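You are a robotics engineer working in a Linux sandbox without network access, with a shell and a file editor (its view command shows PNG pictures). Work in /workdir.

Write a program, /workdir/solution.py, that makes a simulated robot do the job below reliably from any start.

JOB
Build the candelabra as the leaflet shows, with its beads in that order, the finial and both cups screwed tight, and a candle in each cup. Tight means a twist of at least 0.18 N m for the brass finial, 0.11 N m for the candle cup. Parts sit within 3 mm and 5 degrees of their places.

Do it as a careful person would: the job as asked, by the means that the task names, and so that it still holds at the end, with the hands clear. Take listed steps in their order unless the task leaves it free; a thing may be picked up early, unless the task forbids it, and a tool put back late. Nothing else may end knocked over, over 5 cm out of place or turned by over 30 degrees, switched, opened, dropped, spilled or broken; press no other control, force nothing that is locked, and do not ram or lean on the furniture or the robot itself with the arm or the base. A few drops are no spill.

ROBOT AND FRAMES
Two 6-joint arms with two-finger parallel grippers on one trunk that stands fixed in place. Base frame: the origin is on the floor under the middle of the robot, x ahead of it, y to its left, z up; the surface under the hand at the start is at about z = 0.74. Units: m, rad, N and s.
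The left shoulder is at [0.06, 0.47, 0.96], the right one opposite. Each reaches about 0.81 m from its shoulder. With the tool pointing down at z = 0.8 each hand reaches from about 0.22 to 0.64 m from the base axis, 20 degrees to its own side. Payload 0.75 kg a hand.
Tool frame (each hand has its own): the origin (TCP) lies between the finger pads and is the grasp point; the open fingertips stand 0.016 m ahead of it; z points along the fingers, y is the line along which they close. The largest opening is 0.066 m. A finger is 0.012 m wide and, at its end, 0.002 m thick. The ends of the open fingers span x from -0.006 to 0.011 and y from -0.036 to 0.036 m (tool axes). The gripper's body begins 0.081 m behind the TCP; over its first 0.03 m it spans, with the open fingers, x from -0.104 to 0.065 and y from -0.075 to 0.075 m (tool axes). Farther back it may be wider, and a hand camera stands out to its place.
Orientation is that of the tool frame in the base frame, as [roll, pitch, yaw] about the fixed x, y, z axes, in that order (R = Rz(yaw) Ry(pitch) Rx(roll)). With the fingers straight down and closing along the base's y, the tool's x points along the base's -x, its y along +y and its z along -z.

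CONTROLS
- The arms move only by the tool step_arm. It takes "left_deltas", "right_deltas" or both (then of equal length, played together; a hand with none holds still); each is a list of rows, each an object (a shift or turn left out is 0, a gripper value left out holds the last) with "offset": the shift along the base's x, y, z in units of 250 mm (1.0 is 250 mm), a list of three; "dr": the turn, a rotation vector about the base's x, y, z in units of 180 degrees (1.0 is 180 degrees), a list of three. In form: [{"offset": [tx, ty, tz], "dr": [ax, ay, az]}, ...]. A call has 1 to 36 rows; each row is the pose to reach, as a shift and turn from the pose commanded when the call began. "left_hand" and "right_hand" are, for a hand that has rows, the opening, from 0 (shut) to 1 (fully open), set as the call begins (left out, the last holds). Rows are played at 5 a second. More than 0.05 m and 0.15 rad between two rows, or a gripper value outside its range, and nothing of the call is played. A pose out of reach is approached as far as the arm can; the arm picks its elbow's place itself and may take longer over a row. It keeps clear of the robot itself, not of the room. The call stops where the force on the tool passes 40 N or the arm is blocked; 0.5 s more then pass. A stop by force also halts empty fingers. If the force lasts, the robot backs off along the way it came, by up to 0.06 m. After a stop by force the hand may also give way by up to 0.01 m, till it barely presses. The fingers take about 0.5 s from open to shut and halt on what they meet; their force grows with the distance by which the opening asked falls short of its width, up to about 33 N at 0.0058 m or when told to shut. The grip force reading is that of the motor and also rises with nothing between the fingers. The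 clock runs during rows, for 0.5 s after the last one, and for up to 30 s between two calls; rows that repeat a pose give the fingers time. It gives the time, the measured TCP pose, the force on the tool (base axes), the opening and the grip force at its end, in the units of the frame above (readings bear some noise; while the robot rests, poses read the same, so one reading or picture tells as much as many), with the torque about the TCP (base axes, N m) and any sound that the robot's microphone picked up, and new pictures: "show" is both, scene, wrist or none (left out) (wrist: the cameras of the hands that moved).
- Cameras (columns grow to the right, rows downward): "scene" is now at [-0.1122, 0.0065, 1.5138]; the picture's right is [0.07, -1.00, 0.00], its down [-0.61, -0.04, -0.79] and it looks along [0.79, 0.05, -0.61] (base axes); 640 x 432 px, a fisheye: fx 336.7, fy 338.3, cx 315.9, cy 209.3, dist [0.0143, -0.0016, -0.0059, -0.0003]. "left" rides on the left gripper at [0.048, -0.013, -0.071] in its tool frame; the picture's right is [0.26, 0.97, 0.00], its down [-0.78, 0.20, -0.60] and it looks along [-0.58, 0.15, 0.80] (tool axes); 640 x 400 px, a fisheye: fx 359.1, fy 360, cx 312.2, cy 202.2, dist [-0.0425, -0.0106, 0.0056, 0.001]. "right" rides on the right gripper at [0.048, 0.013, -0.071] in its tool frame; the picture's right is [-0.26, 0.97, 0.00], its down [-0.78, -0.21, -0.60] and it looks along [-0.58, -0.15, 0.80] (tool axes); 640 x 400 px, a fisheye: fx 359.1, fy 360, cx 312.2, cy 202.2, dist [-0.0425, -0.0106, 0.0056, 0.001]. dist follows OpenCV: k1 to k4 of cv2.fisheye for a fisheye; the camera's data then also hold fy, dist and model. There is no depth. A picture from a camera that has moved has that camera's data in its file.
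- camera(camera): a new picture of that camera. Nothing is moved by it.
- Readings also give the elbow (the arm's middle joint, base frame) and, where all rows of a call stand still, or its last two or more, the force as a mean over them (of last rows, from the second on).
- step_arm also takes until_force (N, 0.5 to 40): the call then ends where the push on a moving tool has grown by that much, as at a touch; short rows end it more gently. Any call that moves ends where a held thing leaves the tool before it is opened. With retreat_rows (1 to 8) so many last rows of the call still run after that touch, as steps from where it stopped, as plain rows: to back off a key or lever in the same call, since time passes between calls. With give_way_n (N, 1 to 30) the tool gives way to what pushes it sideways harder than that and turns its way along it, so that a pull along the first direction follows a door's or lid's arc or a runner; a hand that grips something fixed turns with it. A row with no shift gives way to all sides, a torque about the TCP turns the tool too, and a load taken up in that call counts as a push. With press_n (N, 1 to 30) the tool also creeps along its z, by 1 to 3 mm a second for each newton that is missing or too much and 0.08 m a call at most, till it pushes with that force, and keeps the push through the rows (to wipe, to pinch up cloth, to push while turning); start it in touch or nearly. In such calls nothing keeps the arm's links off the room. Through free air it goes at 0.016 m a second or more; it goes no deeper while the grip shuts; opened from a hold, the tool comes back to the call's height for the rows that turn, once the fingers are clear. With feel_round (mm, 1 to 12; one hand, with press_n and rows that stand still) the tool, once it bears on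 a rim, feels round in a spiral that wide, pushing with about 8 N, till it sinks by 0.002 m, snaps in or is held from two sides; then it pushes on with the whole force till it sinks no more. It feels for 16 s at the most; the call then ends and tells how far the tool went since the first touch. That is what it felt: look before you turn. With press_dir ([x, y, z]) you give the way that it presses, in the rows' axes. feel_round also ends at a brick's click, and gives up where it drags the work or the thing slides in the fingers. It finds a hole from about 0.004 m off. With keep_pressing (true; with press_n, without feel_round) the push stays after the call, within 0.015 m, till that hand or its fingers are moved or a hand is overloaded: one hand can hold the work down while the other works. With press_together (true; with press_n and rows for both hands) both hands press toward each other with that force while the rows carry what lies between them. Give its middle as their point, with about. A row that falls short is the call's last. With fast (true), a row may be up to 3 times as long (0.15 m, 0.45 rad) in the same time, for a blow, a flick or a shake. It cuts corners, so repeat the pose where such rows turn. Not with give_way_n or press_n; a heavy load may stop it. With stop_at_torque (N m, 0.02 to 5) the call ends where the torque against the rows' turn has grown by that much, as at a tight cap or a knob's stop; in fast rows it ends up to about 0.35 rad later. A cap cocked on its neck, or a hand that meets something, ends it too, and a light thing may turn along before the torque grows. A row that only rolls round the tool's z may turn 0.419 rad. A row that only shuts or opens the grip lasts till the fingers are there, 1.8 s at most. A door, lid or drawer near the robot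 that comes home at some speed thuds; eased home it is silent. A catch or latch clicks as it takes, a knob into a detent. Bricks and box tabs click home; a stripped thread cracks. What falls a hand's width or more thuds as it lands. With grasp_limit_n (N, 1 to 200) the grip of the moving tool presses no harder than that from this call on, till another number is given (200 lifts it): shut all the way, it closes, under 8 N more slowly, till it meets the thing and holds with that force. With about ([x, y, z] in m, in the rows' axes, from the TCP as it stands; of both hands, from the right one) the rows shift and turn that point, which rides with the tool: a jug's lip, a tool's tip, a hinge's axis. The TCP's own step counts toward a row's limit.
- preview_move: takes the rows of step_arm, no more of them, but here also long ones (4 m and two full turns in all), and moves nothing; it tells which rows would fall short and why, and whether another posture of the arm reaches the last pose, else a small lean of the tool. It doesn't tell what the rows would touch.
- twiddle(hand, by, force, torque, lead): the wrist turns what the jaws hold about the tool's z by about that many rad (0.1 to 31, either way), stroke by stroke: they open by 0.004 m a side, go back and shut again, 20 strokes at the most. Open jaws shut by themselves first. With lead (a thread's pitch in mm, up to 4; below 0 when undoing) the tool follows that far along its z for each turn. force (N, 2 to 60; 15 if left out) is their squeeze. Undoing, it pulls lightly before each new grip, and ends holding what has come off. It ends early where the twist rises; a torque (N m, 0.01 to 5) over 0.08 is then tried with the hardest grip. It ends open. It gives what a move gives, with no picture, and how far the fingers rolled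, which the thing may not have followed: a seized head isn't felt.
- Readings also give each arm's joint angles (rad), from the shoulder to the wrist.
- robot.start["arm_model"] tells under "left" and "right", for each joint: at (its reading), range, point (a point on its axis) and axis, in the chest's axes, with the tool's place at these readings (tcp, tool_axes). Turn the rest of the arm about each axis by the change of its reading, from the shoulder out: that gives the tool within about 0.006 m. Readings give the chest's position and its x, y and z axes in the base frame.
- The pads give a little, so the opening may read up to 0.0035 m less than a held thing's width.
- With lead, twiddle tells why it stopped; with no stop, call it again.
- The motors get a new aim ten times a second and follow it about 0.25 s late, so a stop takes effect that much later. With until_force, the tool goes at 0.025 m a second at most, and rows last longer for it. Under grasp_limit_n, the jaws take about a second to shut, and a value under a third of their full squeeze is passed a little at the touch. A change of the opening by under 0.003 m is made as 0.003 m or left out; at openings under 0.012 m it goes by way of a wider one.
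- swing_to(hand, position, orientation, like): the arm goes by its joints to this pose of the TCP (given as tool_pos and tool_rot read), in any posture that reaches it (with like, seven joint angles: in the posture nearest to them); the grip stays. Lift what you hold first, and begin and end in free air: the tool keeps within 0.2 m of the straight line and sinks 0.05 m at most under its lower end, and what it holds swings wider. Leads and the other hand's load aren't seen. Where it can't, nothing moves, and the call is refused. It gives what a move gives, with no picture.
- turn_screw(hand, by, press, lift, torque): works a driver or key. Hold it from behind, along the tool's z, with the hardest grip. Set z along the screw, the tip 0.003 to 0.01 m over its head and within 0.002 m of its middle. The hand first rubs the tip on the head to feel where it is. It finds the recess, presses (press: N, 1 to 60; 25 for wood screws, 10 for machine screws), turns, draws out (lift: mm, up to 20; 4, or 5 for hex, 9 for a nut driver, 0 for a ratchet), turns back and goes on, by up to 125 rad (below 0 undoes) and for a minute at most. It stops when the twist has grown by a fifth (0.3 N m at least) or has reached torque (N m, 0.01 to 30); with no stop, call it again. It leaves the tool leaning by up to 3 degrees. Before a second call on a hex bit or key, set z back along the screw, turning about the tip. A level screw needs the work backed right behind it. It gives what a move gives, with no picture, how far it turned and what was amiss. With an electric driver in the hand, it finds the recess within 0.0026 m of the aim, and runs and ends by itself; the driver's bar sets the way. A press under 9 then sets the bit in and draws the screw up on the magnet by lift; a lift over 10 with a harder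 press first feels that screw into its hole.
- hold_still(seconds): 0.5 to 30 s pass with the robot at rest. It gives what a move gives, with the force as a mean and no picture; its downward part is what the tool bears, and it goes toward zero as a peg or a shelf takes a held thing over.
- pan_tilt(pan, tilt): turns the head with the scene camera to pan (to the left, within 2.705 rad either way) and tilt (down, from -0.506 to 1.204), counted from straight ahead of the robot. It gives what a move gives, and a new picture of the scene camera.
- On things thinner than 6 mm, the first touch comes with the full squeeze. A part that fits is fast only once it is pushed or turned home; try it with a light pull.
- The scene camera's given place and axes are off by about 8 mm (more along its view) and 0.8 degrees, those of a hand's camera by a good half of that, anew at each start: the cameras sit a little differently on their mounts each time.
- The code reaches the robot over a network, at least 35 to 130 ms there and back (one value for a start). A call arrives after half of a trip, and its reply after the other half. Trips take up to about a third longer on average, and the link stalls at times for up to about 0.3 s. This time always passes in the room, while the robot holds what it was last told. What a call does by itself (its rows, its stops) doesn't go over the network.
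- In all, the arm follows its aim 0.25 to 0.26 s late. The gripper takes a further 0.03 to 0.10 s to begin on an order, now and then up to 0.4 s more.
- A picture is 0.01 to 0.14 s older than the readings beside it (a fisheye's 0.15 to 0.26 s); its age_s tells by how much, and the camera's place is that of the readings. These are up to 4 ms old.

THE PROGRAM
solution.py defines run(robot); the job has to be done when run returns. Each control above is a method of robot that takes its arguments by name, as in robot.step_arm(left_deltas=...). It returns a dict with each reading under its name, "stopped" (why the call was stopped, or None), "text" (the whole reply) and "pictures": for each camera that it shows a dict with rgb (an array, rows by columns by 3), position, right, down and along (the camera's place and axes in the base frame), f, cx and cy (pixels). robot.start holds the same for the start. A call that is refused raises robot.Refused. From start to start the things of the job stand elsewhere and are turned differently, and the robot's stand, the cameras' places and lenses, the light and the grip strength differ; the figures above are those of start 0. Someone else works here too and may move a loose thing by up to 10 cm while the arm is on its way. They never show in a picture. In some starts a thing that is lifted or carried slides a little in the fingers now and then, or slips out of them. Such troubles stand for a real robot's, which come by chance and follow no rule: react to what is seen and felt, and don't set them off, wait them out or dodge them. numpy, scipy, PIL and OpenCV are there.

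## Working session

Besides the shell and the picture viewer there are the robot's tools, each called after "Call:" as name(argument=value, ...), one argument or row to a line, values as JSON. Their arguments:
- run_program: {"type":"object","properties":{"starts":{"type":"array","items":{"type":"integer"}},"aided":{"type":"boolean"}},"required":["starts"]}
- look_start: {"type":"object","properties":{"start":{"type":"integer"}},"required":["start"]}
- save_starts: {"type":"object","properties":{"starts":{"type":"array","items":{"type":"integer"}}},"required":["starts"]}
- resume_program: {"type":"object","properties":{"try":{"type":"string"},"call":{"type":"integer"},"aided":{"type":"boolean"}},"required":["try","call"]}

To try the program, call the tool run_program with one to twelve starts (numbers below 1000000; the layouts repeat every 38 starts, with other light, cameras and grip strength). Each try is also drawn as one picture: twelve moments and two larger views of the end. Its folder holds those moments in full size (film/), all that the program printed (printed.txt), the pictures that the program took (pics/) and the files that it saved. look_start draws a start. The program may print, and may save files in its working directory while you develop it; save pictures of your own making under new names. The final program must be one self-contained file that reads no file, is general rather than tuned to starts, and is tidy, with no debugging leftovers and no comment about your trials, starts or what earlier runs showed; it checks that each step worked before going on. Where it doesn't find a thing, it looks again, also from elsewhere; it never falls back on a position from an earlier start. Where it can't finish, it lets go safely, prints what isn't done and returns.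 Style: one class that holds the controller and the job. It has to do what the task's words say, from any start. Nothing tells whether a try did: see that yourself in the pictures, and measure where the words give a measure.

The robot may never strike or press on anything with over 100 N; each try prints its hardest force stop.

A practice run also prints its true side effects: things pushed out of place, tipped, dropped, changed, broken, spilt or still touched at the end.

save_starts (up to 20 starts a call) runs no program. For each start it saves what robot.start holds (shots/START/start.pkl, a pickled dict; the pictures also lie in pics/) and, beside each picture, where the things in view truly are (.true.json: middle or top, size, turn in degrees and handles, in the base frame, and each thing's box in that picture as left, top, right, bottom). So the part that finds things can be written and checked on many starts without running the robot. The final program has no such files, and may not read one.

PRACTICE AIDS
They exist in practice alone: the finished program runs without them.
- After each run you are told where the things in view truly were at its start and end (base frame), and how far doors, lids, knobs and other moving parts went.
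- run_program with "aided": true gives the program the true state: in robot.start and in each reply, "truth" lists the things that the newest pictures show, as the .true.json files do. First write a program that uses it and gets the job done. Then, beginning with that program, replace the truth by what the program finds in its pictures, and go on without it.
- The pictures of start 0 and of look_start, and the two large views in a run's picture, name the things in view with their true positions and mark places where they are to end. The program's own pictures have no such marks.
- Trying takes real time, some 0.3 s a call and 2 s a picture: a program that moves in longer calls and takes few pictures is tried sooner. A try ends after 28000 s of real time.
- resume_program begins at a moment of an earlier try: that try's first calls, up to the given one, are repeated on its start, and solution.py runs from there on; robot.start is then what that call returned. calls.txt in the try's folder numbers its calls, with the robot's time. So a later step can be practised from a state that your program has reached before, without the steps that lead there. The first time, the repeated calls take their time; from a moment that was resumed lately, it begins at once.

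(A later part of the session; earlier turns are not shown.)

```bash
        ex=[l for l in r['text'].split('\n') if not l.startswith(('time_s','left_','right_','chest','head pan','left joints allow','right joints allow','stops so far')) and 'torque grew' not in l]
        if ex: say(s,'  #',str(ex)[:260],r['tag'][-4:-1])
        return r
    def snap(s):
        d={k:v for k,v in vars(s).items() if k not in('robot','reply')}; pickle.dump(d,open(f'snap_{s.n}.pkl','wb'))
    def true(s,t):
        r=next((r for r in LOG[::-1] if r['pictures']),{})
        c=[a for a in r.get('truth',[]) if NAME.get(a['name'])==t.kind]
        if c:
            a=min(c,key=lambda a:norm(a['centre'][:2]-s.position(t)[:2])); return f"T({a['centre'][0]*1e3:.0f},{a['centre'][1]*1e3:.0f},{a['foot_top_z'][0]*1e3:.0f} y{a['yaw']:.0f} t{a['tilt']})"
        return ''
    def photograph(s,hand):
        v=Builder.photograph(s,hand); s.keep(); return v
    def keep(s): s.reply['snap']=pickle.dumps({k:v for k,v in vars(s).items() if k not in('robot','reply')})
    def look(s,hand): Builder.look(s,hand); s.reply['pre']=s.reply['snap']; s.keep()
    def survey(s,suspect=None):
        t=time.time(); was={a.number:s.position(a) for a in s.things}; Builder.survey(s,suspect)
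        say(s,'SURVEY',suspect and suspect.kind,f'{time.time()-t:.0f}s','missing',[a.kind for a in s.stock if not a.located],[(a.kind,(s.position(a)*1e3).round().tolist(),round(tilt(s.pose(a))*57.3)) for a in s.things if was and norm(was.get(a.number,0)-s.position(a))>.012])
    def set_up(s): s.snap(); say(s,'== set up'); Builder.set_up(s)
    def fill(s,seats):
        s.snap(); say(s,'==',seats[0].kind,f"t={s.reply['time_s']:.0f} real={time.time()-T0:.0f} cpu={time.process_time():.0f}"); return Builder.fill(s,seats)
    def holdstr(s,h):
        H=inv(s.pose(h))@s.pose(h.held); return f"{apply(H,(0,0,GRIPS[h.held.kind].height))*1e3} {np.degrees(np.arcsin(H[:2,2]))}"
    def pick(s,h,t,p,spin):
        n=s.n; at=s.position(t)*1e3; ok=Builder.pick(s,h,t,p,spin)
        say(s,'pick' if ok else 'PICKFAIL',t.kind,h.name,p,at,'calls',s.n-n,'gap',h.gap*1e3,'found',t.found,ok and s.holdstr(h),'roll',h.angles[5]); return ok
    def put_down(s,h,spot=None):
        t=h.held; Builder.put_down(s,h,spot); say(s,'put' if spot is not None else 'PUTBACK',t.kind,s.position(t)*1e3)
    def slide(s,site):
        a=s.position(s.foot)*1e3; Builder.slide(s,site); say(s,'slid',a,site[:3,3]*1e3,round(bearing(site[:3,0])*57.3),s.position(s.foot)*1e3,s.foot.found,s.true(s.foot))
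    def guide(s,h,b,mouth,depth,tol):
        n=s.n; Builder.guide(s,h,b,mouth,depth,tol)
        if depth>.004: say(s,'  in',(s.position(b)-mouth)*1e3,'of',depth*1e3,'calls',s.n-n,'F',s.push(h),'found',b.found,s.foot.found,s.arm.found,s.holdstr(h))
    def regrip(s,h,t,roll):
        n=s.n; ok=Builder.regrip(s,h,t,roll); x=f" {(s.position(t)[2]-TABLE)*1e3:.1f}/{s.n-n}/{t.found or 0:.1f}"+('' if ok else ' REGRIPFAIL')+('' if roll else ' '+s.true(t)+s.true(s.foot))
        if 'regrip' in LINES[-1]: LINES[-1]+=x
        else: say(s,'  regrip',x)
        return ok
    def tighten(s,h,t):
        n=len(LOG); r=Builder.tighten(s,h,t); q=[a for a in LOG[n:] if a['tag'][-2:]==['tighten','roll']]
        say(s,'  tight',r,' '.join(f"{a[h.name+'_torque'][2]*100:.0f}" for a in q),'grip',q[0][h.name+'_finger_force']); return r
    def mount(s,h,seat,parent,heading):
        t=h.held; ok=Builder.mount(s,h,seat,parent,heading)
        say(s,'mounted' if ok else 'MOUNTFAIL',t.kind,'found',t.found,ok and (s.position(t)-(s.pose(parent)@seat.place)[:3,3])*1e3,s.true(t),s.true(s.foot) if t.kind in TIGHT else ''); return ok
def run(robot):
    s=X.__new__(X)
    if RESUME: vars(s).update(pickle.loads(SNAP)); s.robot=robot; s.read(robot.start)
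    else: s.__init__(robot); robot.start['n']=0; robot.start['tag']=[]; LOG.append(robot.start)
    try: job(s,robot)
    except Exception: say(s,traceback.format_exc()); print(LINES[-1][-300:])
    finally:
        say(s,f'END real={time.time()-T0:.0f} cpu={time.process_time():.0f}'); open('steps.txt','w').write('\n'.join(LINES)+'\n'); pickle.dump(LOG,open('log.pkl','wb'))
E
cat > dev/plan.py <<'E'
# offline dry run of the planner on the true layouts
exec(open('/workdir/dev/off.py').read()); import json
NAME.update({'leaflet':'leaflet','arm rest':'rest'})
class D(Builder):
    def pick(s,h,t,p,spin):
        s.out.append(f'{t.kind}:{h.name[0]}{p:g}'); h.angles=solve_joints(inv(h.parent.base)@s.pose(t)@turn(z=spin)@inv(hold(t.kind,p))); s.attach(t,h,s.pose(t),np.zeros(6)); h.held=t; return True
    def put_down(s,h,spot=None):
        a=s.aim(h,spot,.04); s.out[-1]+=f'>({spot[0,3]:.2f},{spot[1,3]:.2f})'+'!'*(a is None); s.attach(h.held,None,spot,np.zeros(6)); h.held=None
    def slide(s,site): s.out.append(f'SLIDE{norm(site[:3,3]-s.position(s.foot)):.2f}>({site[0,3]:.2f},{site[1,3]:.2f})'); s.attach(s.foot,None,site,np.zeros(6))
    def mount(s,h,seat,parent,heading):
        a=s.aim(h,s.pose(parent)@seat.place@shift(z=seat.depth)@heading,.02); s.out[-1]+='!'*(a is None)+(f'[{s.c:.1f}]' if s.c>2.5 else ''); s.attach(h.held,parent,s.pose(parent)@seat.place@heading,np.zeros(6)); h.held=None; return True
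    def route(s,*a,**k): r=Builder.route(s,*a,**k); s.c=min(s.c,r[0]); return r
    def locate(s,t): s.c=99
    def park(s,h): pass
for st in map(int,sys.argv[1:]):
    seen=[a for c in ('scene','left','right') for a in json.load(open(f'/workdir/shots/{st}/pics/000_{c}.true.json'))['things']]
    for f in glob.glob(f'/workdir/runs/0[02][17]_start{st}/log.pkl'): seen+=[a for r in pickle.load(open(f,'rb')) for a in r.get('truth',[]) if a['name'] in('leaflet','arm rest')]
    b=D(Record(start=pickle.load(open(f'/workdir/shots/{st}/start.pkl','rb')))); b.out=[]; t0=time.time()
    for a in seen:
        k=NAME[a['name']]; P=shift(*a['centre'][:2],a['foot_top_z'][0])@turn(z=np.radians(a['yaw']))@shift(0,-.0965*(k=='leaflet'))
        free=[t for t in b.all_of(k) if not t.located]
        if k!='candle' and free and not any(t.kind==k and norm(b.position(t)-P[:3,3])<.01 for t in b.things): b.attach(free[0],None,P,np.zeros(6)); b.set_located(free[0],True)
    try: b.build()
    except RuntimeError as e: b.out.append('FAIL '+str(e))
    print(st,f'{time.time()-t0:.0f}s',' '.join(x for x in b.out if any(c in x for c in '>![F')),flush=True)
E
export OMP_NUM_THREADS=1 OPENBLAS_NUM_THREADS=1; timeout 500 python dev/plan.py 0 9 10 > /tmp/a.txt 2>&1 & timeout 500 python dev/plan.py 21 12 15; wait; cat /tmp/a.txt
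```

```text
21 6s SLIDE0.04>(0.29,-0.06) finial:r0.5>(0.40,-0.27)
12 40s red:l0>(0.40,0.30) finial:l0.2>(0.55,0.42) SLIDE0.20>(0.30,0.12) cup:l0>(0.43,0.06) dish:r0>(0.28,-0.09) candle:r0>(0.28,-0.09)
15 7s SLIDE0.09>(0.33,0.04)
0 12s dish:r0>(0.28,-0.00) SLIDE0.24>(0.35,-0.20) arm:l0>(0.31,0.09) red:l0>(0.34,0.06) finial:l0.2>(0.40,-0.00)
9 12s dish:r0.2>(0.40,-0.18) cup:r0>(0.40,-0.27) SLIDE0.29>(0.29,-0.05) finial:l0.8>(0.43,-0.09)
10 15s SLIDE0.08>(0.29,-0.05) arm:l0.5[3.4] finial:l0.5>(0.43,-0.06) cup:l0.8>(0.49,0.12)
```

```bash
cd /workdir; ls; ls src dev runs | head -100; wc -l src/*; cat src/a_* src/b_*
```

```text
dev
pics
runs
shots
solution.py
src
start0
view
dev:
ba.pkl
ba.py
base0.py
col.py
det.py
err.py
exp_head.py
exp_head_old.py
fing.py
fr.py
jq.py
jt.py
kin.py
list.py
mk.sh
mont.py
off.py
plan.py
plot.py
shape.json
shape_new.json
shapes.py
show.py
t1.py
t2.py
t3.py
vis.py

runs:
003_start2
004_start2
005_start2
006_start2
007_start13
007_start20
007_start26
007_start3
007_start5
008_start13
009_start13
010_start13
011_start13
012_start13
013_start13
014_start13
015_start13
016_start13
017_start13
018_start13
019_start13
020_start13
021_start0
021_start10
021_start14
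021_start21
021_start27
021_start31
021_start34
021_start9
022_start0
023_start21
024_start13

src:
a_geometry.py
b_shapes.py
c_vision.py
d_grips.py
e_filter.py
f_search.py
g_motion.py
h_planning.py
i_handling.py
j_job.py
  131 src/a_geometry.py
   70 src/b_shapes.py
  200 src/c_vision.py
   69 src/d_grips.py
  230 src/e_filter.py
  102 src/f_search.py
  152 src/g_motion.py
  126 src/h_planning.py
  210 src/i_handling.py
   76 src/j_job.py
 1366 total
"""Builds the candelabra that the leaflet shows.

Outlines of the parts are fitted to every picture. One Kalman filter holds the
places of the parts together with the errors of the arms and cameras, so each
look also calibrates the robot. Every step is checked by eye or by touch.
"""
import contextlib
import itertools
from types import SimpleNamespace as Record

import cv2
import numpy as np
from numpy.linalg import inv, norm
from scipy.linalg import block_diag
from scipy.ndimage import maximum_filter1d
from scipy.spatial import ConvexHull
from scipy.spatial.transform import Rotation

MM = 0.001
TABLE = 0.74


# ---------------------------------------------------------------- rigid motions

def frame(rotation, position):
    pose = np.eye(4)
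    pose[:3, :3], pose[:3, 3] = rotation, position
    return pose


def twist(step):
    """The pose that a shift and a rotation vector, six numbers, stand for."""
    return frame(cv2.Rodrigues(np.array(step[3:], float))[0], step[:3])


def untwist(pose):
    return np.concatenate([pose[:3, 3], Rotation.from_matrix(pose[:3, :3]).as_rotvec()])


def shift(x=0.0, y=0.0, z=0.0):
    return frame(np.eye(3), (x, y, z))


def turn(x=0.0, y=0.0, z=0.0):
    return twist((0, 0, 0, x, y, z))


def apply(pose, points):
    return np.asarray(points) @ pose[:3, :3].T + pose[:3, 3]


def adjoint(pose):
    """Carries a small motion from the pose's own axes to the outer ones."""
    (x, y, z), rotation = pose[:3, 3], pose[:3, :3]
    matrix = np.zeros((6, 6))
    matrix[:3, :3] = matrix[3:, 3:] = rotation
    matrix[:3, 3:] = np.array([[0, -z, y], [z, 0, -x], [-y, x, 0]]) @ rotation
    return matrix


def tilt(pose):
    return np.arccos(np.clip(pose[2, 2], -1, 1))


def bearing(vector):
    return np.arctan2(vector[1], vector[0])


def wrap(angle):
    return (angle + np.pi) % (2 * np.pi) - np.pi


def ramp(value, zero, one):
    return np.clip((value - zero) / (one - zero), 0, 1)


# ---------------------------------------------------------------- the arms

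SHOULDERS = {'left': (0.06, 0.47, 0.96), 'right': (0.06, -0.47, 0.96)}
JOINT_SIGNS = {'left': np.array([-1, 1, 1, -1, 1, -1]), 'right': np.ones(6)}
JOINT_AXES = (2, 1, 1, 2, 1, 2)
ELBOW_OFFSET, UPPER_ARM, FOREARM, HAND_LENGTH = 0.0595, 0.3, 0.3, 0.1998
LINKS = (shift(), shift(ELBOW_OFFSET, 0, UPPER_ARM), shift(z=FOREARM), shift(), shift(), shift(z=HAND_LENGTH))
DOWN = turn(y=np.pi)
PLATFORM_FRONT, PLATFORM_TOP = 0.184, 0.818
ROLL_LIMIT, ROLL_FRICTION = 2.85, 0.04


def chain(angles):
    """The frames from the shoulder, joint by joint, to the tool."""
    frames = [np.eye(4)]
    for angle, axis, link in zip(angles, JOINT_AXES, LINKS):
        frames.append(frames[-1] @ turn(*np.eye(3)[axis] * angle) @ link)
    return frames


def screws(angles):
    """The motion that each joint causes, as columns, in the shoulder's frame."""
    return np.array([adjoint(f)[:, 3 + axis] for f, axis in zip(chain(angles), JOINT_AXES)]).T


def solve_joints(pose):
    """Joint angles for a tool pose in the shoulder's frame; the elbow stays a little bent if that is too far."""
    wrist = apply(pose, (0, 0, -HAND_LENGTH))
    upper, kink = np.hypot(ELBOW_OFFSET, UPPER_ARM), np.arctan2(ELBOW_OFFSET, UPPER_ARM)
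    bend = np.arccos(np.clip((wrist @ wrist - upper ** 2 - FOREARM ** 2) / (2 * upper * FOREARM), -1, 0.96))
    lean = (np.arctan2(norm(wrist[:2]), wrist[2])
            - np.arctan2(FOREARM * np.sin(bend), upper + FOREARM * np.cos(bend)))
    rest = turn(y=-lean - bend) @ turn(z=-bearing(wrist)) @ pose
    return np.array([bearing(wrist), lean - kink, bend + kink,
                     bearing(rest[:2, 2]), tilt(rest), np.arctan2(rest[2, 1], -rest[2, 0])])


def gravity(angles):
    """The torque of the arm's own weight on each joint."""
    frames = chain(angles)
    elbow, wrist = frames[2][:3, 3], frames[3][:3, 3]
    motions, torque = screws(angles), np.zeros(6)
    for weight, (x, y, _), joints in ((7.8, elbow / 2, 2), (8.8, (elbow + wrist) / 2, 3),
                                      (7.8, wrist + 0.08 * frames[6][:3, 2], 6)):
        torque[:joints] += weight * (np.array([0, 0, -1, -y, x, 0]) @ motions)[:joints]
    return torque


def lead(angles, way):
    """How far the command has to be ahead of joints that sag, and stick when moved that way."""
    torque = gravity(angles)
    friction = np.array([3.5, 13 + abs(torque[1]), max(3.8 * abs(torque[2]) - 3, 4), 3, 3, 3])
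    return (way * friction - torque * (0, 3.1, 2.2, 0, 0, 0)) / 1000


# ---------------------------------------------------------------- shapes (in mm, as convex pieces)

def solid(colour, points, every=1):
    points = np.array(points, float) * MM
    centre = points.mean(0)
    flat = np.linalg.matrix_rank(points - centre, 1e-6) < 3
    faces = None if flat else np.unique(ConvexHull(points[::every]).equations.round(6), axis=0)
    return Record(colour=colour, points=points, centre=centre, faces=faces,
                  radius=norm(points - centre, axis=1).max())


def turned(colour, profile, x=0):
    """A piece that is round about z, from (radius, height) pairs."""
    angles = np.linspace(0, 2 * np.pi, 72, endpoint=False)
    return solid(colour, [(x + r * np.cos(a), r * np.sin(a), z) for r, z in profile for a in angles], every=3)


def box(colour, xs, ys, zs):
    return solid(colour, list(itertools.product(xs, ys, zs)))


def bead(colour, height, radii):
    lower = list(zip(radii, np.array([0, 0.06, 0.18, 0.34, 0.5]) * height))
    return [turned(colour, lower + [(r, height - z) for r, z in lower[-2::-1]]), turned('bore', [(5.8, height)])]


def printed(colour, right, up, wide, high):
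    """An oval on the leaflet's sheet, which leans back from its lower edge."""
    return solid(colour, apply(turn(x=1.08), [(right + wide * np.cos(a), up + high * np.sin(a), 0)
                                              for a in np.arange(24) * np.pi / 12]))


def finger(side):
    return [solid('black', [(x, side * y, 16) for x in (-1.85, 8.24) for y in (0, 1.87)]
                  + [(x, side * y, -30) for x in (-17.6, 17.7) for y in (4.2, 21)])]


SHAPES = {
    'foot': [turned('brown', [(62.5, 0), (62.5, 10.8), (25.5, 25.7), (8, 28)]),
             turned('brass', [(4.8, 28), (4.8, 155.8), (2.2, 157)])],
    'blue': bead('blue', 30, (13.7, 20.5, 23.85, 25.8, 26.35)),
    'green': bead('green', 38, (13.7, 16.25, 18.1, 19.05, 19.45)),
    'red': bead('red', 24, (12.4, 14.65, 15.65, 16.2, 16.5)),
    'dish': [turned('teal', [(23.25, 0), (25.75, 3.6), (28, 12)])],
    'block': [box('wood', (-65, 65), (-30, 30), (0, 26))],
    'rest': [box('wood', (-56, -44), (-30, 30), (0, 14)), box('cream', (44, 56), (-30, 30), (0, 14)),
             box('cream', (-44, 44), (-12, 12), (0, 5))],
    'leaflet': [printed('red', -49, 145, 12.5, 12), printed('blue', -49, 233, 17, 13),
                printed('green', 151, 234, 12.5, 14), printed('brown', -150, 201, 22, 11),
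                solid(None, [(x, y, z) for x in (-212, 212) for y, z in ((0, 0), (141, 265), (193, 0))])],
    'arm': [turned('brass', [(15, 0), (15, 8)])] + [piece for side in (-1, 1) for piece in (
        box('brass', (side * 12, side * 76), (-5.9, 5.9), (0, 8)),
        turned('brass', [(12, 0), (12, 8)], side * 85),
        turned('brass', [(2.9, 8), (2.9, 20.2), (2.1, 21)], side * 85))],
    'candle': [turned('wax', [(9.7, 0), (11, 1.5), (10.75, 87.7), (4.6, 97.5)])],
    'cup': [turned('mirror', [(12, 8), (14.35, 10.4), (14.2, 30)]), turned('mirror', [(11.15, 0), (11.15, 8)]),
            turned('mirror', [(14.2, 30), (15.45, 33.3), (15.45, 34)])],
    'finial': [turned('brass', [(12.75, 0), (12.95, 3), (12.95, 16.7), (7.15, 25.3), (1.9, 31)])],
    'cream': bead('cream', 16, (14, 18.6, 20.7, 21.8, 22.25))[::-1],
}



def attitudes(kind, fallen):
    """The ways in which a thing may rest on the table: upright, and on its side if it may have fallen."""
    angles = [0] * (kind != 'candle') + [np.pi / 2] * (fallen and kind in ('green', 'red', 'finial', 'cup', 'candle'))
    points = np.vstack([piece.points for piece in SHAPES[kind]])
    return [shift(z=TABLE - apply(turn(y=angle), points)[:, 2].min()) @ turn(y=angle) for angle in angles]
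```

```bash
cd /workdir; cat src/c_* src/d_*
```

```text
# ---------------------------------------------------------------- pictures

# Lowest and highest hue in degrees and least saturation, with the table taken as white.
HUES = {'blue': (197, 225, 0.25), 'teal': (168, 196, 0.25), 'green': (75, 135, 0.25), 'red': (-20, 14, 0.3),
        'brown': (5, 35, 0.25), 'brass': (35, 55, 0.4), 'wax': (38, 52, 0.35), 'wood': (25, 38, 0.3),
        'mirror': (35, 130, 0.3)}


def camera_pose(picture):
    axes = np.c_[picture['right'], picture['down'], picture['along']]
    return frame(Rotation.from_matrix(axes).as_matrix(), picture['position'])


def make_view(picture, camera, reply=None):
    """A white-balanced picture with its lens and the readings that came with it."""
    rgb = picture['rgb'].astype(np.float32)
    view = Record(camera=camera, reply=reply, focal=np.array([picture['f'], picture['fy']]), masks={},
                  middle=np.array([picture['cx'], picture['cy']]), size=np.array(rgb.shape[1::-1]),
                  distortion=np.r_[picture['dist'][::-1], 1])
    pose = camera_pose(picture)
    pixels = np.mgrid[2:view.size[0]:4, 2:view.size[1]:4].reshape(2, -1).T
    x, y, _ = on_level(view, pose, pixels, TABLE).T
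    colours = rgb[pixels[:, 1], pixels[:, 0]]
    grey = (colours.max(1) > 60) & (colours.min(1) > 0.7 * colours.max(1))
    table = grey & (abs(x - 0.5) < 0.3) & (abs(y) < 0.7)
    white = np.median(next((colours[k] for k in (table, grey) if k.sum() > 100), colours), axis=0)
    view.rgb = cv2.GaussianBlur(rgb / np.maximum(white, 1), (0, 0), 0.7)
    hue, view.saturation, view.value = cv2.split(cv2.cvtColor(view.rgb, cv2.COLOR_RGB2HSV))
    view.hue = (hue + 60) % 360 - 60
    return view


def mask(view, colour):
    """How much each pixel looks like that colour, from 0 to 1."""
    if colour not in view.masks:
        hue, saturation, value = view.hue, view.saturation, view.value
        if colour == 'bore':
            like = ramp(value, 0.6, 0.05)
        elif colour == 'black':
            like = ramp(value, 0.3, 0.2) * ramp(saturation * value, 0.1, 0.06)
        elif colour == 'cream':
            warmth = (view.rgb[..., 0] - view.rgb[..., 2]) / (value + 0.01)
            like = ramp(value, 0.3, 0.45) * ramp(saturation, 0.45, 0.3) * ramp(warmth, 0, 0.07)
        else:
            low, high, least = HUES[colour]
            like = (ramp(hue, low - 2, low + 2) * ramp(hue, high + 2, high - 2)
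                    * ramp(saturation, least - 0.12, least + 0.12) * ramp(saturation * value, 0.05, 0.1))
        view.masks[colour] = like.astype(np.float32)
    return view.masks[colour]


def project(view, points):
    off_axis = np.hypot(points[..., 0], points[..., 1]) + 1e-12
    angle = np.arctan2(off_axis, points[..., 2])
    scale = angle * np.polyval(view.distortion, angle ** 2) / off_axis
    return view.middle + view.focal * points[..., :2] * scale[..., None]


def rays(view, pixels):
    flat = (pixels - view.middle) / view.focal
    angle = seen = norm(flat, axis=-1, keepdims=True) + 1e-12
    for _ in range(5):
        angle = seen / np.polyval(view.distortion, angle ** 2)
    return np.concatenate([flat / seen * np.sin(angle), np.cos(angle)], -1)


def on_level(view, pose, pixels, height):
    """Where the rays of these pixels meet a level plane."""
    way = rays(view, pixels) @ pose[:3, :3].T
    return pose[:3, 3] + way * (height - pose[2, 3]) / np.minimum(way[..., 2:], -1e-6)


def sample(image, pixels):
    return cv2.remap(image, pixels.astype(np.float32), None, cv2.INTER_LINEAR, borderMode=cv2.BORDER_REPLICATE)


def silhouette(view, piece, pose):
    """Evenly spaced points, in the camera's frame, on the outline of a piece, and its direction at each."""
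    points, centre = apply(pose, piece.points), apply(pose, piece.centre)
    facing = points @ (turn(z=bearing(centre)) @ turn(y=np.arccos(centre[2] / norm(centre))))[:3, :3]
    if centre[2] + piece.radius < 0.4 * norm(centre) or facing[:, 2].min() < 3 * MM:
        return np.zeros((0, 3)), np.zeros((0, 3))
    hull = cv2.convexHull((facing[:, :2] / facing[:, 2:] * 1000).astype(np.float32), returnPoints=False)[:, 0]
    corners = points[np.append(hull, hull[0])]
    depth = norm(corners, axis=1)
    arc = np.append(0, np.cumsum(norm(np.diff(corners / depth[:, None], axis=0), axis=1))) * view.focal[0]
    count = int(np.clip(arc[-1] / 3, 16, 160))
    part, index = np.modf(np.interp((np.arange(count) + 0.5) / count * arc[-1], arc, np.arange(len(arc))))
    index = index.astype(int)
    part = part * depth[index] / (part * depth[index] + (1 - part) * depth[index + 1])
    along = corners[index + 1] - corners[index]
    return corners[index] + part[:, None] * along, along


def entry(piece, pose, points, margin):
    """The share of the way from the camera to each point at which a piece is entered; infinite if missed."""
    back = inv(pose)
    normals, offsets = piece.faces[:, :3], piece.faces[:, 3]
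    rate = points @ back[:3, :3].T @ normals.T + 1e-12
    share = (margin - normals @ back[:3, 3] - offsets) / rate
    first, last = np.where(rate < 0, share, 0).max(1), np.where(rate > 0, share, np.inf).min(1)
    return np.where(first < last, first, np.inf)


def outline(view, own, others):
    """The visible outline of the pieces `own`; these and `others` are (piece, pose in the camera) pairs."""
    pieces = own + others
    centres = np.array([apply(pose, piece.centre) for piece, pose in pieces])
    depth = norm(centres, axis=1)
    span = np.arcsin(np.minimum([piece.radius for piece, _ in pieces] / depth, 1))
    apart = np.arccos(np.clip(centres @ centres.T / np.outer(depth, depth), -1, 1))
    pixel = depth / view.focal[0]
    found, whole = [], 0
    for i, (piece, pose) in enumerate(own):
        if piece.colour is None:
            continue
        points, along = silhouette(view, piece, pose)
        whole += len(points)
        pixels = project(view, points)
        seen = ((pixels > 3) & (pixels < view.size - 4)).all(1) & (points[:, 2] > 0)
        if piece.colour == 'black':
            seen &= apply(inv(pose), points)[:, 2] > -20 * MM
        if piece.colour == 'bore':
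            seen &= inv(pose)[2, 3] - piece.centre[2] > 0.4 * depth[i]
        for k in np.flatnonzero(apart[i] < span + span[i] + 0.01):
            other, other_pose = pieces[k]
            if k != i and other.faces is not None and seen.any():
                limit = np.inf if other.colour == piece.colour else 1 - (1.5 * MM + 4 * pixel[k]) / depth[i]
                margin = min(1.5 * pixel[k], 0.5 * MM if k < len(own) else np.inf)
                seen &= entry(other, other_pose, points, margin) >= limit
        if seen.sum() >= 3:
            way = project(view, points[seen] + along[seen] / 1000) - pixels[seen]
            normals = way[:, ::-1] * (1, -1) / (norm(way, axis=1, keepdims=True) + 1e-15)
            found.append((points[seen], pixels[seen], normals, [piece.colour] * seen.sum()))
    if not found:
        return None
    points, pixels, normals, colours = map(np.concatenate, zip(*found))
    return Record(points=points, pixels=pixels, normals=normals, colours=colours, share=len(points) / whole)


def own_colour(view, line, pixels):
    """For each outline point's row of pixels: how much they look like the piece that it lies on."""
    like = np.zeros(pixels.shape[:2])
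    for colour in set(line.colours):
        chosen = line.colours == colour
        like[chosen] = sample(mask(view, colour), pixels[chosen])
    return like


def edges(view, line, reach):
    """For each outline point: the distance outward to the best edge, its weight, and if the robot hides it."""
    steps = np.arange(-2 * reach - 6, 2 * reach + 7) / 2
    pixels = line.pixels[:, None] + line.normals[:, None] * steps[:, None]
    rgb, own, dark = sample(view.rgb, pixels), own_colour(view, line, pixels), sample(mask(view, 'black'), pixels)
    change = norm(rgb[:, 6:-4] - rgb[:, 4:-6], axis=2)
    inside, outside = np.maximum(own[:, :-12], own[:, 2:-10]), np.minimum(own[:, 12:], own[:, 10:-2])
    cream, bore, black = (line.colours[:, None] == name for name in ('cream', 'bore', 'black'))
    dark = dark * ~(bore | black)
    like = np.clip(inside - outside, 0, 1)
    like = np.where(cream, 0.7 * like + 0.3 * inside, np.where(bore, ramp(like, 0, 0.3), like))
    like *= 1 - np.maximum(dark[:, 12:], dark[:, 9:-3])
    here = change[:, 1:-1]
    score = like * here / (here + np.where(cream | bore, 0.03, 0.08))
    score *= (here >= change[:, 2:]) & (here >= change[:, :-2])
    steps, rows = steps[6:-6], np.arange(len(score))
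    best = (score * (1 - 0.3 * (steps / reach) ** 2)).argmax(1)
    before, peak, after = (change[rows, best + k] for k in range(3))
    distance = steps[best] + np.clip((after - before) / (2 * peak - before - after + 1e-9), -1, 1) / 4
    return distance, ramp(score[rows, best], 0.08, 0.35), dark[:, 2 * reach + 12] > 0.5


def best_shift(view, line, reach):
    """The shift in the picture that best puts the outline round the right colours."""
    step = 1 + reach // 15
    shifts = np.mgrid[-reach:reach + 1:step, -reach:reach + 1:step].reshape(2, -1).T
    pixels, across = line.pixels[:, None] + shifts, line.normals[:, None] * (1 + step)
    score = (own_colour(view, line, pixels - across) - own_colour(view, line, pixels + across)).mean(0)
    return shifts[(score - 0.05 * (norm(shifts, axis=1) / reach) ** 2).argmax()]


def lens_slopes(view, line):
    """Outward motion of the outline per error of the lens: its middle (2), its scale (2) and its blur."""
    return np.c_[line.normals, line.normals * (line.pixels - view.middle), np.ones(len(line.pixels))]


def slopes(view, line):
    """Outward motion of the outline, in pixels, per motion in the camera's frame (6) and lens error (5)."""
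    pixels = project(view, line.points)
    rate = np.stack([((project(view, line.points + step) - pixels) * line.normals).sum(1)
                     for step in np.eye(3) * 1e-6], 1) * 1e6
    return np.c_[rate, np.cross(line.points, rate), lens_slopes(view, line)]


def patches(view, colour):
    """The pixels of each connected patch of a colour."""
    _, labels, stats, _ = cv2.connectedComponentsWithStats((mask(view, colour) > 0.5).astype(np.uint8))
    return [np.argwhere(labels[y:y + high, x:x + wide] == label)[:, ::-1] + (x, y)
            for label, (x, y, wide, high, area) in enumerate(stats) if label and 12 < area < 20000]


# ---------------------------------------------------------------- grips and seats (in mm)

def grip(height, depth, width, steepest, spare=16):
    """The pads meet a part `height` above its bottom and `depth` ahead of the TCP, and open by `spare`.

    The tool may be pitched by up to `steepest` while it mounts the part.
    """
    return Record(height=height * MM, depth=depth * MM, width=width * MM, steepest=steepest,
                  opening=min(width + spare, 66) * MM)


def seat(kind, parent, x, height, mouth):
    """A part ends at `height` on its parent, and first meets the rod, stud or cup at `mouth`."""
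    return Record(kind=kind, parent=parent, place=shift(x * MM, 0, height * MM), depth=(mouth - height) * MM)


GRIPS = {'foot': grip(82, 6, 9, 0.8, 24), 'blue': grip(15, 10, 52.5, 0.5), 'cream': grip(8.5, 11, 42.5, 0.5),
         'green': grip(19, 9, 38.5, 0.35), 'red': grip(12, 10, 32.3, 0.5), 'arm': grip(5, 13, 29.5, 0.5),
         'finial': grip(10, 9, 25.3, 0), 'dish': grip(11, 9, 54.5, 0.5), 'cup': grip(22, 8, 28.7, 0),
         'candle': grip(68, 6, 20, 0.65)}
SEATS = ([seat(kind, 'foot', 0, height, 157) for kind, height in
          (('blue', 28), ('cream', 58), ('green', 74), ('arm', 112), ('red', 120), ('finial', 144))]
         + [seat(kind, 'arm', x, height, mouth) for kind, height, mouth in
            (('dish', 8, 21), ('cup', 12, 21), ('candle', 27, 46)) for x in (-85, 85)])
TIGHT = {'finial': 0.18, 'cup': 0.11}
AFTER_ARM = ('red', 'finial', 'dish', 'cup', 'candle')
SPAN = np.linspace((-85 * MM, 0, 0), (85 * MM, 0, 0), 5)
WIDEST = 0.066
PITCHES = (-0.25, 0.0, 0.2, 0.35, 0.5, 0.65, 0.8)


def hold(kind, pitch):
    """The pose, in the tool's frame, of an upright part that is gripped with the tool pitched outward."""
    return (shift(2.5 * MM * (kind not in TIGHT), 0, GRIPS[kind].depth)
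            @ DOWN @ turn(y=pitch) @ shift(z=-GRIPS[kind].height))


def spins(kind, place):
    """The angles about a part's own axis from which it can be gripped."""
    if tilt(place) > 1:
        return np.array([bearing(-place[2])])
    if kind == 'arm':
        return np.add.outer((0, np.pi), (0, -0.25, 0.25, -0.5, 0.5)).ravel()
    return np.arange(24) * np.pi / 12


def gripper_balls(opening):
    """Balls (x, y, z, radius) in the tool's frame: six for the fingertips, then fingers, body, cameras and wrist."""
    half = opening / MM / 2
    one = [(-1, 1, 15, 1), (8, 1, 15, 1), (3, 2, 11, 3), (-3, 5, 2, 4), (8, 5, 2, 4), (-5, 8, -12, 6),
           (8, 8, -12, 6), (-9, 13, -28, 9), (9, 13, -28, 9), (-8, 16, -46, 13), (8, 16, -46, 13),
           (-12, 16, -68, 14), (12, 16, -68, 14)]
    balls = [(x, side * (half + y), z, r) for x, y, z, r in one for side in (-1, 1)]
    balls += [(x, y, -95, 14) for x in (-24, -8, 8, 24) for y in np.linspace(-64, 64, 9)]
    balls += [(52, y, -78, 15) for y in (-14, 14)]
    balls += [(x, y, z, 17) for x in (-50, -70, -88) for y in (-10, 10) for z in (-98, -125, -150)]
    balls += [(0, 0, z, 38) for z in (-135, -170, -200)]
    return np.array(balls) * MM


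OPEN_GRIPPER = gripper_balls(WIDEST)


def placed(poses, balls):
    """The balls as they lie for each of several poses."""
    centres = (poses[:, None, :3, :3] @ balls[:, :3, None])[..., 0] + poses[:, None, :3, 3]
    return np.dstack([centres, np.broadcast_to(balls[:, 3], centres.shape[:2])])
```

```bash
cd /workdir; cat src/e_*
```

```text
# ---------------------------------------------------------------- the robot at work

def doubt(level, height, lean, spin=0.0):
    """Standard deviations of a pose: in mm on the level and in height, in rad of lean and of spin."""
    return np.array([level * MM, level * MM, height * MM, lean, lean, spin])


STOCK = ('foot', 'blue', 'green', 'red', 'dish', 'dish', 'block', 'leaflet', 'arm', 'candle', 'candle',
         'cup', 'cup', 'finial', 'cream', 'rest')
NAMES = {kind: kind + ' bead' * (kind in ('blue', 'cream', 'green', 'red')) for kind in STOCK}
# From where the left hand looks over the table: x, y, z, heading and pitch. The right hand mirrors them.
LOOKOUTS = ((0.3, 0.42, 1.05, 0, 0), (0.3, 0.14, 1.03, 0, -0.1), (0.42, 0.15, 1.0, 1.3, 0),
            (0.36, 0.2, 0.97, -0.8, 0.4), (0.5, 0.2, 1.02, -1.6, 0), (0.52, 0.42, 1.02, -1.2, 0))


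class Builder:
    """The estimate of the scene, the control of both arms, and the job."""

    def __init__(self, robot):
        self.robot = robot
        self.state, self.covariance = np.zeros(0), np.zeros((0, 0))
        self.hands = [self.new_hand(name) for name in SHOULDERS]
        self.head = self.new_camera(None, np.eye(4), doubt(6, 12, 0.012, 0.012))
        self.stock = [self.new_thing(kind) for kind in STOCK]
        (self.foot,), (self.arm,) = self.all_of('foot'), self.all_of('arm')
        for side, candle in zip((-1, 1), self.all_of('candle')):
            self.attach(candle, self.all_of('block')[0], shift(side * 35 * MM, 0, 6 * MM), doubt(0.7, 0.3, 0.02))
        self.reply, self.surveys, self.reserved = None, 0, np.zeros((0, 2))
        self.open_seats = list(SEATS)
        self.read(robot.start)

    # ------------------------------------------------------------ the estimate

    def new_block(self, deviations):
        """Adds unknowns to the filter and gives their place in its state."""
        start = len(self.state)
        self.state = np.append(self.state, np.zeros(len(deviations)))
        self.covariance = block_diag(self.covariance, np.diag(np.square(deviations)))
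        return slice(start, len(self.state))

    def reset_block(self, block, covariance):
        self.state[block] = self.covariance[block] = self.covariance[:, block] = 0
        self.covariance[block, block] = covariance

    def new_body(self, kind, parent, base, deviations, **more):
        return Record(number=len(self.state), kind=kind, parent=parent, base=base,
                      block=self.new_block(deviations), **more)

    def new_camera(self, parent, base, deviations):
        return self.new_body('camera', parent, base, deviations, lens=self.new_block([1.5, 1.5, 0.003, 0.003, 0.4]))

    def new_hand(self, name):
        start = self.robot.start
        shoulder = self.new_body('shoulder', None, shift(*SHOULDERS[name]), doubt(7, 4, 0.005, 0.005))
        hand = self.new_body('hand', shoulder, None, [0.012] * 3 + [0.04] * 3, name=name, held=None,
                             sag=self.new_block([0, 0.001, 0.0015, 0.005, 0.005, 0]),
                             jitter=self.new_block(np.zeros(6)), anchored=False)
        tool = frame(Rotation.from_euler('xyz', start[name + '_tool_rot']).as_matrix(), start[name + '_tool_pos'])
        mount = inv(tool) @ camera_pose(start['pictures'][name])
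        hand.camera = self.new_camera(hand, mount, doubt(3, 5, 0.005, 0.007))
        hand.fingers = [self.new_body('finger', hand, None, np.zeros(6), pieces=finger(side)) for side in (-1, 1)]
        return hand

    def new_thing(self, kind):
        return self.new_body(kind, None, np.eye(4), np.zeros(6), pieces=SHAPES[kind], found=None, located=False)

    @property
    def things(self):
        """All things whose places are known."""
        return [thing for thing in self.stock if thing.located]

    def all_of(self, kind):
        return [thing for thing in self.stock if thing.kind == kind]

    def read(self, reply):
        """Takes over the readings of a reply."""
        self.reply = reply
        for hand in self.hands:
            hand.angles = np.delete(reply[hand.name + '_joint angles'], 2) * JOINT_SIGNS[hand.name]
            hand.torque = gravity(hand.angles)
            hand.gap = reply[hand.name + '_finger_gap']
            self.reset_block(hand.jitter, np.eye(6) * 0.0008 ** 2)
            for side, body in zip((-1, 1), hand.fingers):
                body.base = shift(y=side * hand.gap / 2)
        return reply

    def joint_errors(self, hand, torque):
        return self.state[hand.block] + self.state[hand.sag] * torque + self.state[hand.jitter]

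    def pose(self, body):
        """Where a body truly is, in the base frame, as far as is known."""
        if body is None:
            return np.eye(4)
        if body.kind == 'hand':
            return self.pose(body.parent) @ chain(body.angles + self.joint_errors(body, body.torque))[-1]
        return self.pose(body.parent) @ body.base @ twist(self.state[body.block])

    def position(self, body):
        return self.pose(body)[:3, 3]

    def sensitivity(self, body):
        """How a body moves, in the base frame, with each unknown."""
        if body is None:
            return np.zeros((6, len(self.state)))
        rate = self.sensitivity(body.parent)
        if body.kind == 'hand':
            motions = adjoint(self.pose(body.parent)) @ screws(body.angles + self.joint_errors(body, body.torque))
            rate[:, body.block] = rate[:, body.jitter] = motions
            rate[:, body.sag] = motions * body.torque
        else:
            rate[:, body.block] = adjoint(self.pose(body))
        return rate

    def attach(self, thing, parent, pose, deviations, pivot=0.0):
        """From now on the thing rides with `parent`; it may lean about a point at height `pivot`."""
        thing.parent, thing.base = parent, inv(self.pose(parent)) @ pose
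        self.reset_block(thing.block, 0)
        self.loosen(thing, deviations, pivot)

    def loosen(self, thing, deviations, pivot=0.0):
        pose = self.pose(thing)
        spread = adjoint(inv(pose) @ shift(*apply(pose, (0, 0, pivot)))) * deviations
        self.covariance[thing.block, thing.block] += spread @ spread.T

    # ------------------------------------------------------------ looking

    def expected_outline(self, view, thing):
        back = inv(self.pose(view.camera))
        own, others = [], []
        for body in self.things + (view.camera.parent.fingers if view.camera.parent else []):
            pose = back @ self.pose(body)
            (own if body is thing else others).extend((piece, pose) for piece in body.pieces)
        line = outline(view, own, others)
        if line is None or len(line.pixels) < 8:
            return None
        line.pixels += line.normals * (lens_slopes(view, line) @ self.state[view.camera.lens])[:, None]
        return line

    def track(self, view, thing, enough=0.4):
        """Fits a thing's outline to a picture and keeps the result if enough of it is found.

        Gives the share of the visible outline that was found, or None if too little is in view.
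        """
        line = self.expected_outline(view, thing)
        if line is None or line.share < 0.15:
            return None
        link = np.vstack([adjoint(inv(self.pose(view.camera))) @ (self.sensitivity(thing) - self.sensitivity(view.camera)),
                          np.eye(len(self.state))[view.camera.lens]])
        cross = self.covariance @ link.T
        prior, before, pull = link @ cross, self.state, np.zeros(11)

        def spread(covariance):
            return np.sqrt(max(np.einsum('ij,jk,ik->i', rates, covariance, rates).max(), 0))

        rates, left = slopes(view, line), prior
        if spread(prior) > 1.5:
            slide = np.linalg.lstsq(line.normals, rates, rcond=None)[0]
            gain = slide.T @ inv(slide @ prior @ slide.T + np.eye(2))
            pull = gain @ best_shift(view, line, int(min(3.5 * spread(prior), 70)))
            left = prior - prior @ gain @ slide @ prior
        reach = int(np.clip(3 * spread(left), 3, 16))
        slack = 0.7 + 0.25 * MM * view.focal[0] / norm(line.points, axis=1).mean()
        for reach in (reach, (reach + 3) // 2, 3, 3, 2) if reach > 3 else (3, 2):
            self.state = before + cross @ pull
            line = self.expected_outline(view, thing)
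            if line is None:
                self.state = before
                return None
            distance, quality, hidden = edges(view, line, reach)
            rates = slopes(view, line)
            measured = distance + rates @ prior @ pull
            common = np.c_[line.normals, np.ones(len(distance))] * 0.25 * slack
            for scale in (reach, max(reach / 2, slack)):
                weight = quality / (1 + (distance / scale) ** 2) ** 2 / (1.5 * slack) ** 2
                weighted = rates.T * weight
                weighted -= weighted @ common @ inv(np.eye(3) + common.T * weight @ common) @ (common.T * weight)
                gain = inv(np.eye(11) + weighted @ rates @ prior) @ weighted
                pull = gain @ measured
                distance = measured - rates @ prior @ pull
        self.state = before
        if line.share * (1 - hidden.mean()) < 0.15:
            return None
        found = (quality * ramp(abs(distance), 2 * slack, slack))[~hidden].mean() * (pull @ prior @ pull < 40)
        if found >= enough:
            self.state = before + cross @ pull
            covariance = self.covariance - cross @ gain @ rates @ cross.T
            self.covariance = (covariance + covariance.T) / 2
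        return found


    def family(self, thing):
        """A thing and all that rides on it."""
        return [thing] + [member for other in self.stock if other.parent is thing for member in self.family(other)]

    def set_located(self, thing, located):
        for member in self.family(thing):
            member.located = located

    def refit(self, view, thing, deviations):
        """Tracks a thing and its family, and allows for a disturbance where that fits clearly better."""
        members, state, covariance, fits = self.family(thing), self.state, self.covariance, []
        for disturbed in (False, True):
            self.state, self.covariance = state, covariance.copy()
            self.loosen(thing, deviations * disturbed, GRIPS[thing.kind].height if thing.parent else 0)
            found = [self.track(view, member) for member in members]
            shares = [share for share in found if share is not None]
            fits.append((sum(shares) - 0.08 * disturbed * len(shares), found, self.state, self.covariance))
            if thing.parent is None and min(shares, default=1) > 0.7:
                break
        _, found, self.state, self.covariance = max(fits, key=lambda fit: fit[0])
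        for member, share in zip(members, found):
            member.found = share

    def photograph(self, hand):
        """A view from a hand that has come to rest."""
        self.play(hand, [], rest=1, show='wrist')
        view = make_view(self.reply['pictures'][hand.name], hand.camera, self.reply)
        if hand.gap > 0.06:
            for body in hand.fingers:
                self.track(view, body)
        return view

    def look(self, hand):
        """Fits all things to a new picture, and notes for each how much of it was found."""
        view = self.photograph(hand)
        for thing in self.things:
            if thing.parent is None:
                self.refit(view, thing, doubt(5, 0, 0, 0.1))
        if hand.held:
            self.refit(view, hand.held, doubt(3, 3, 0.12, 0.1))
```

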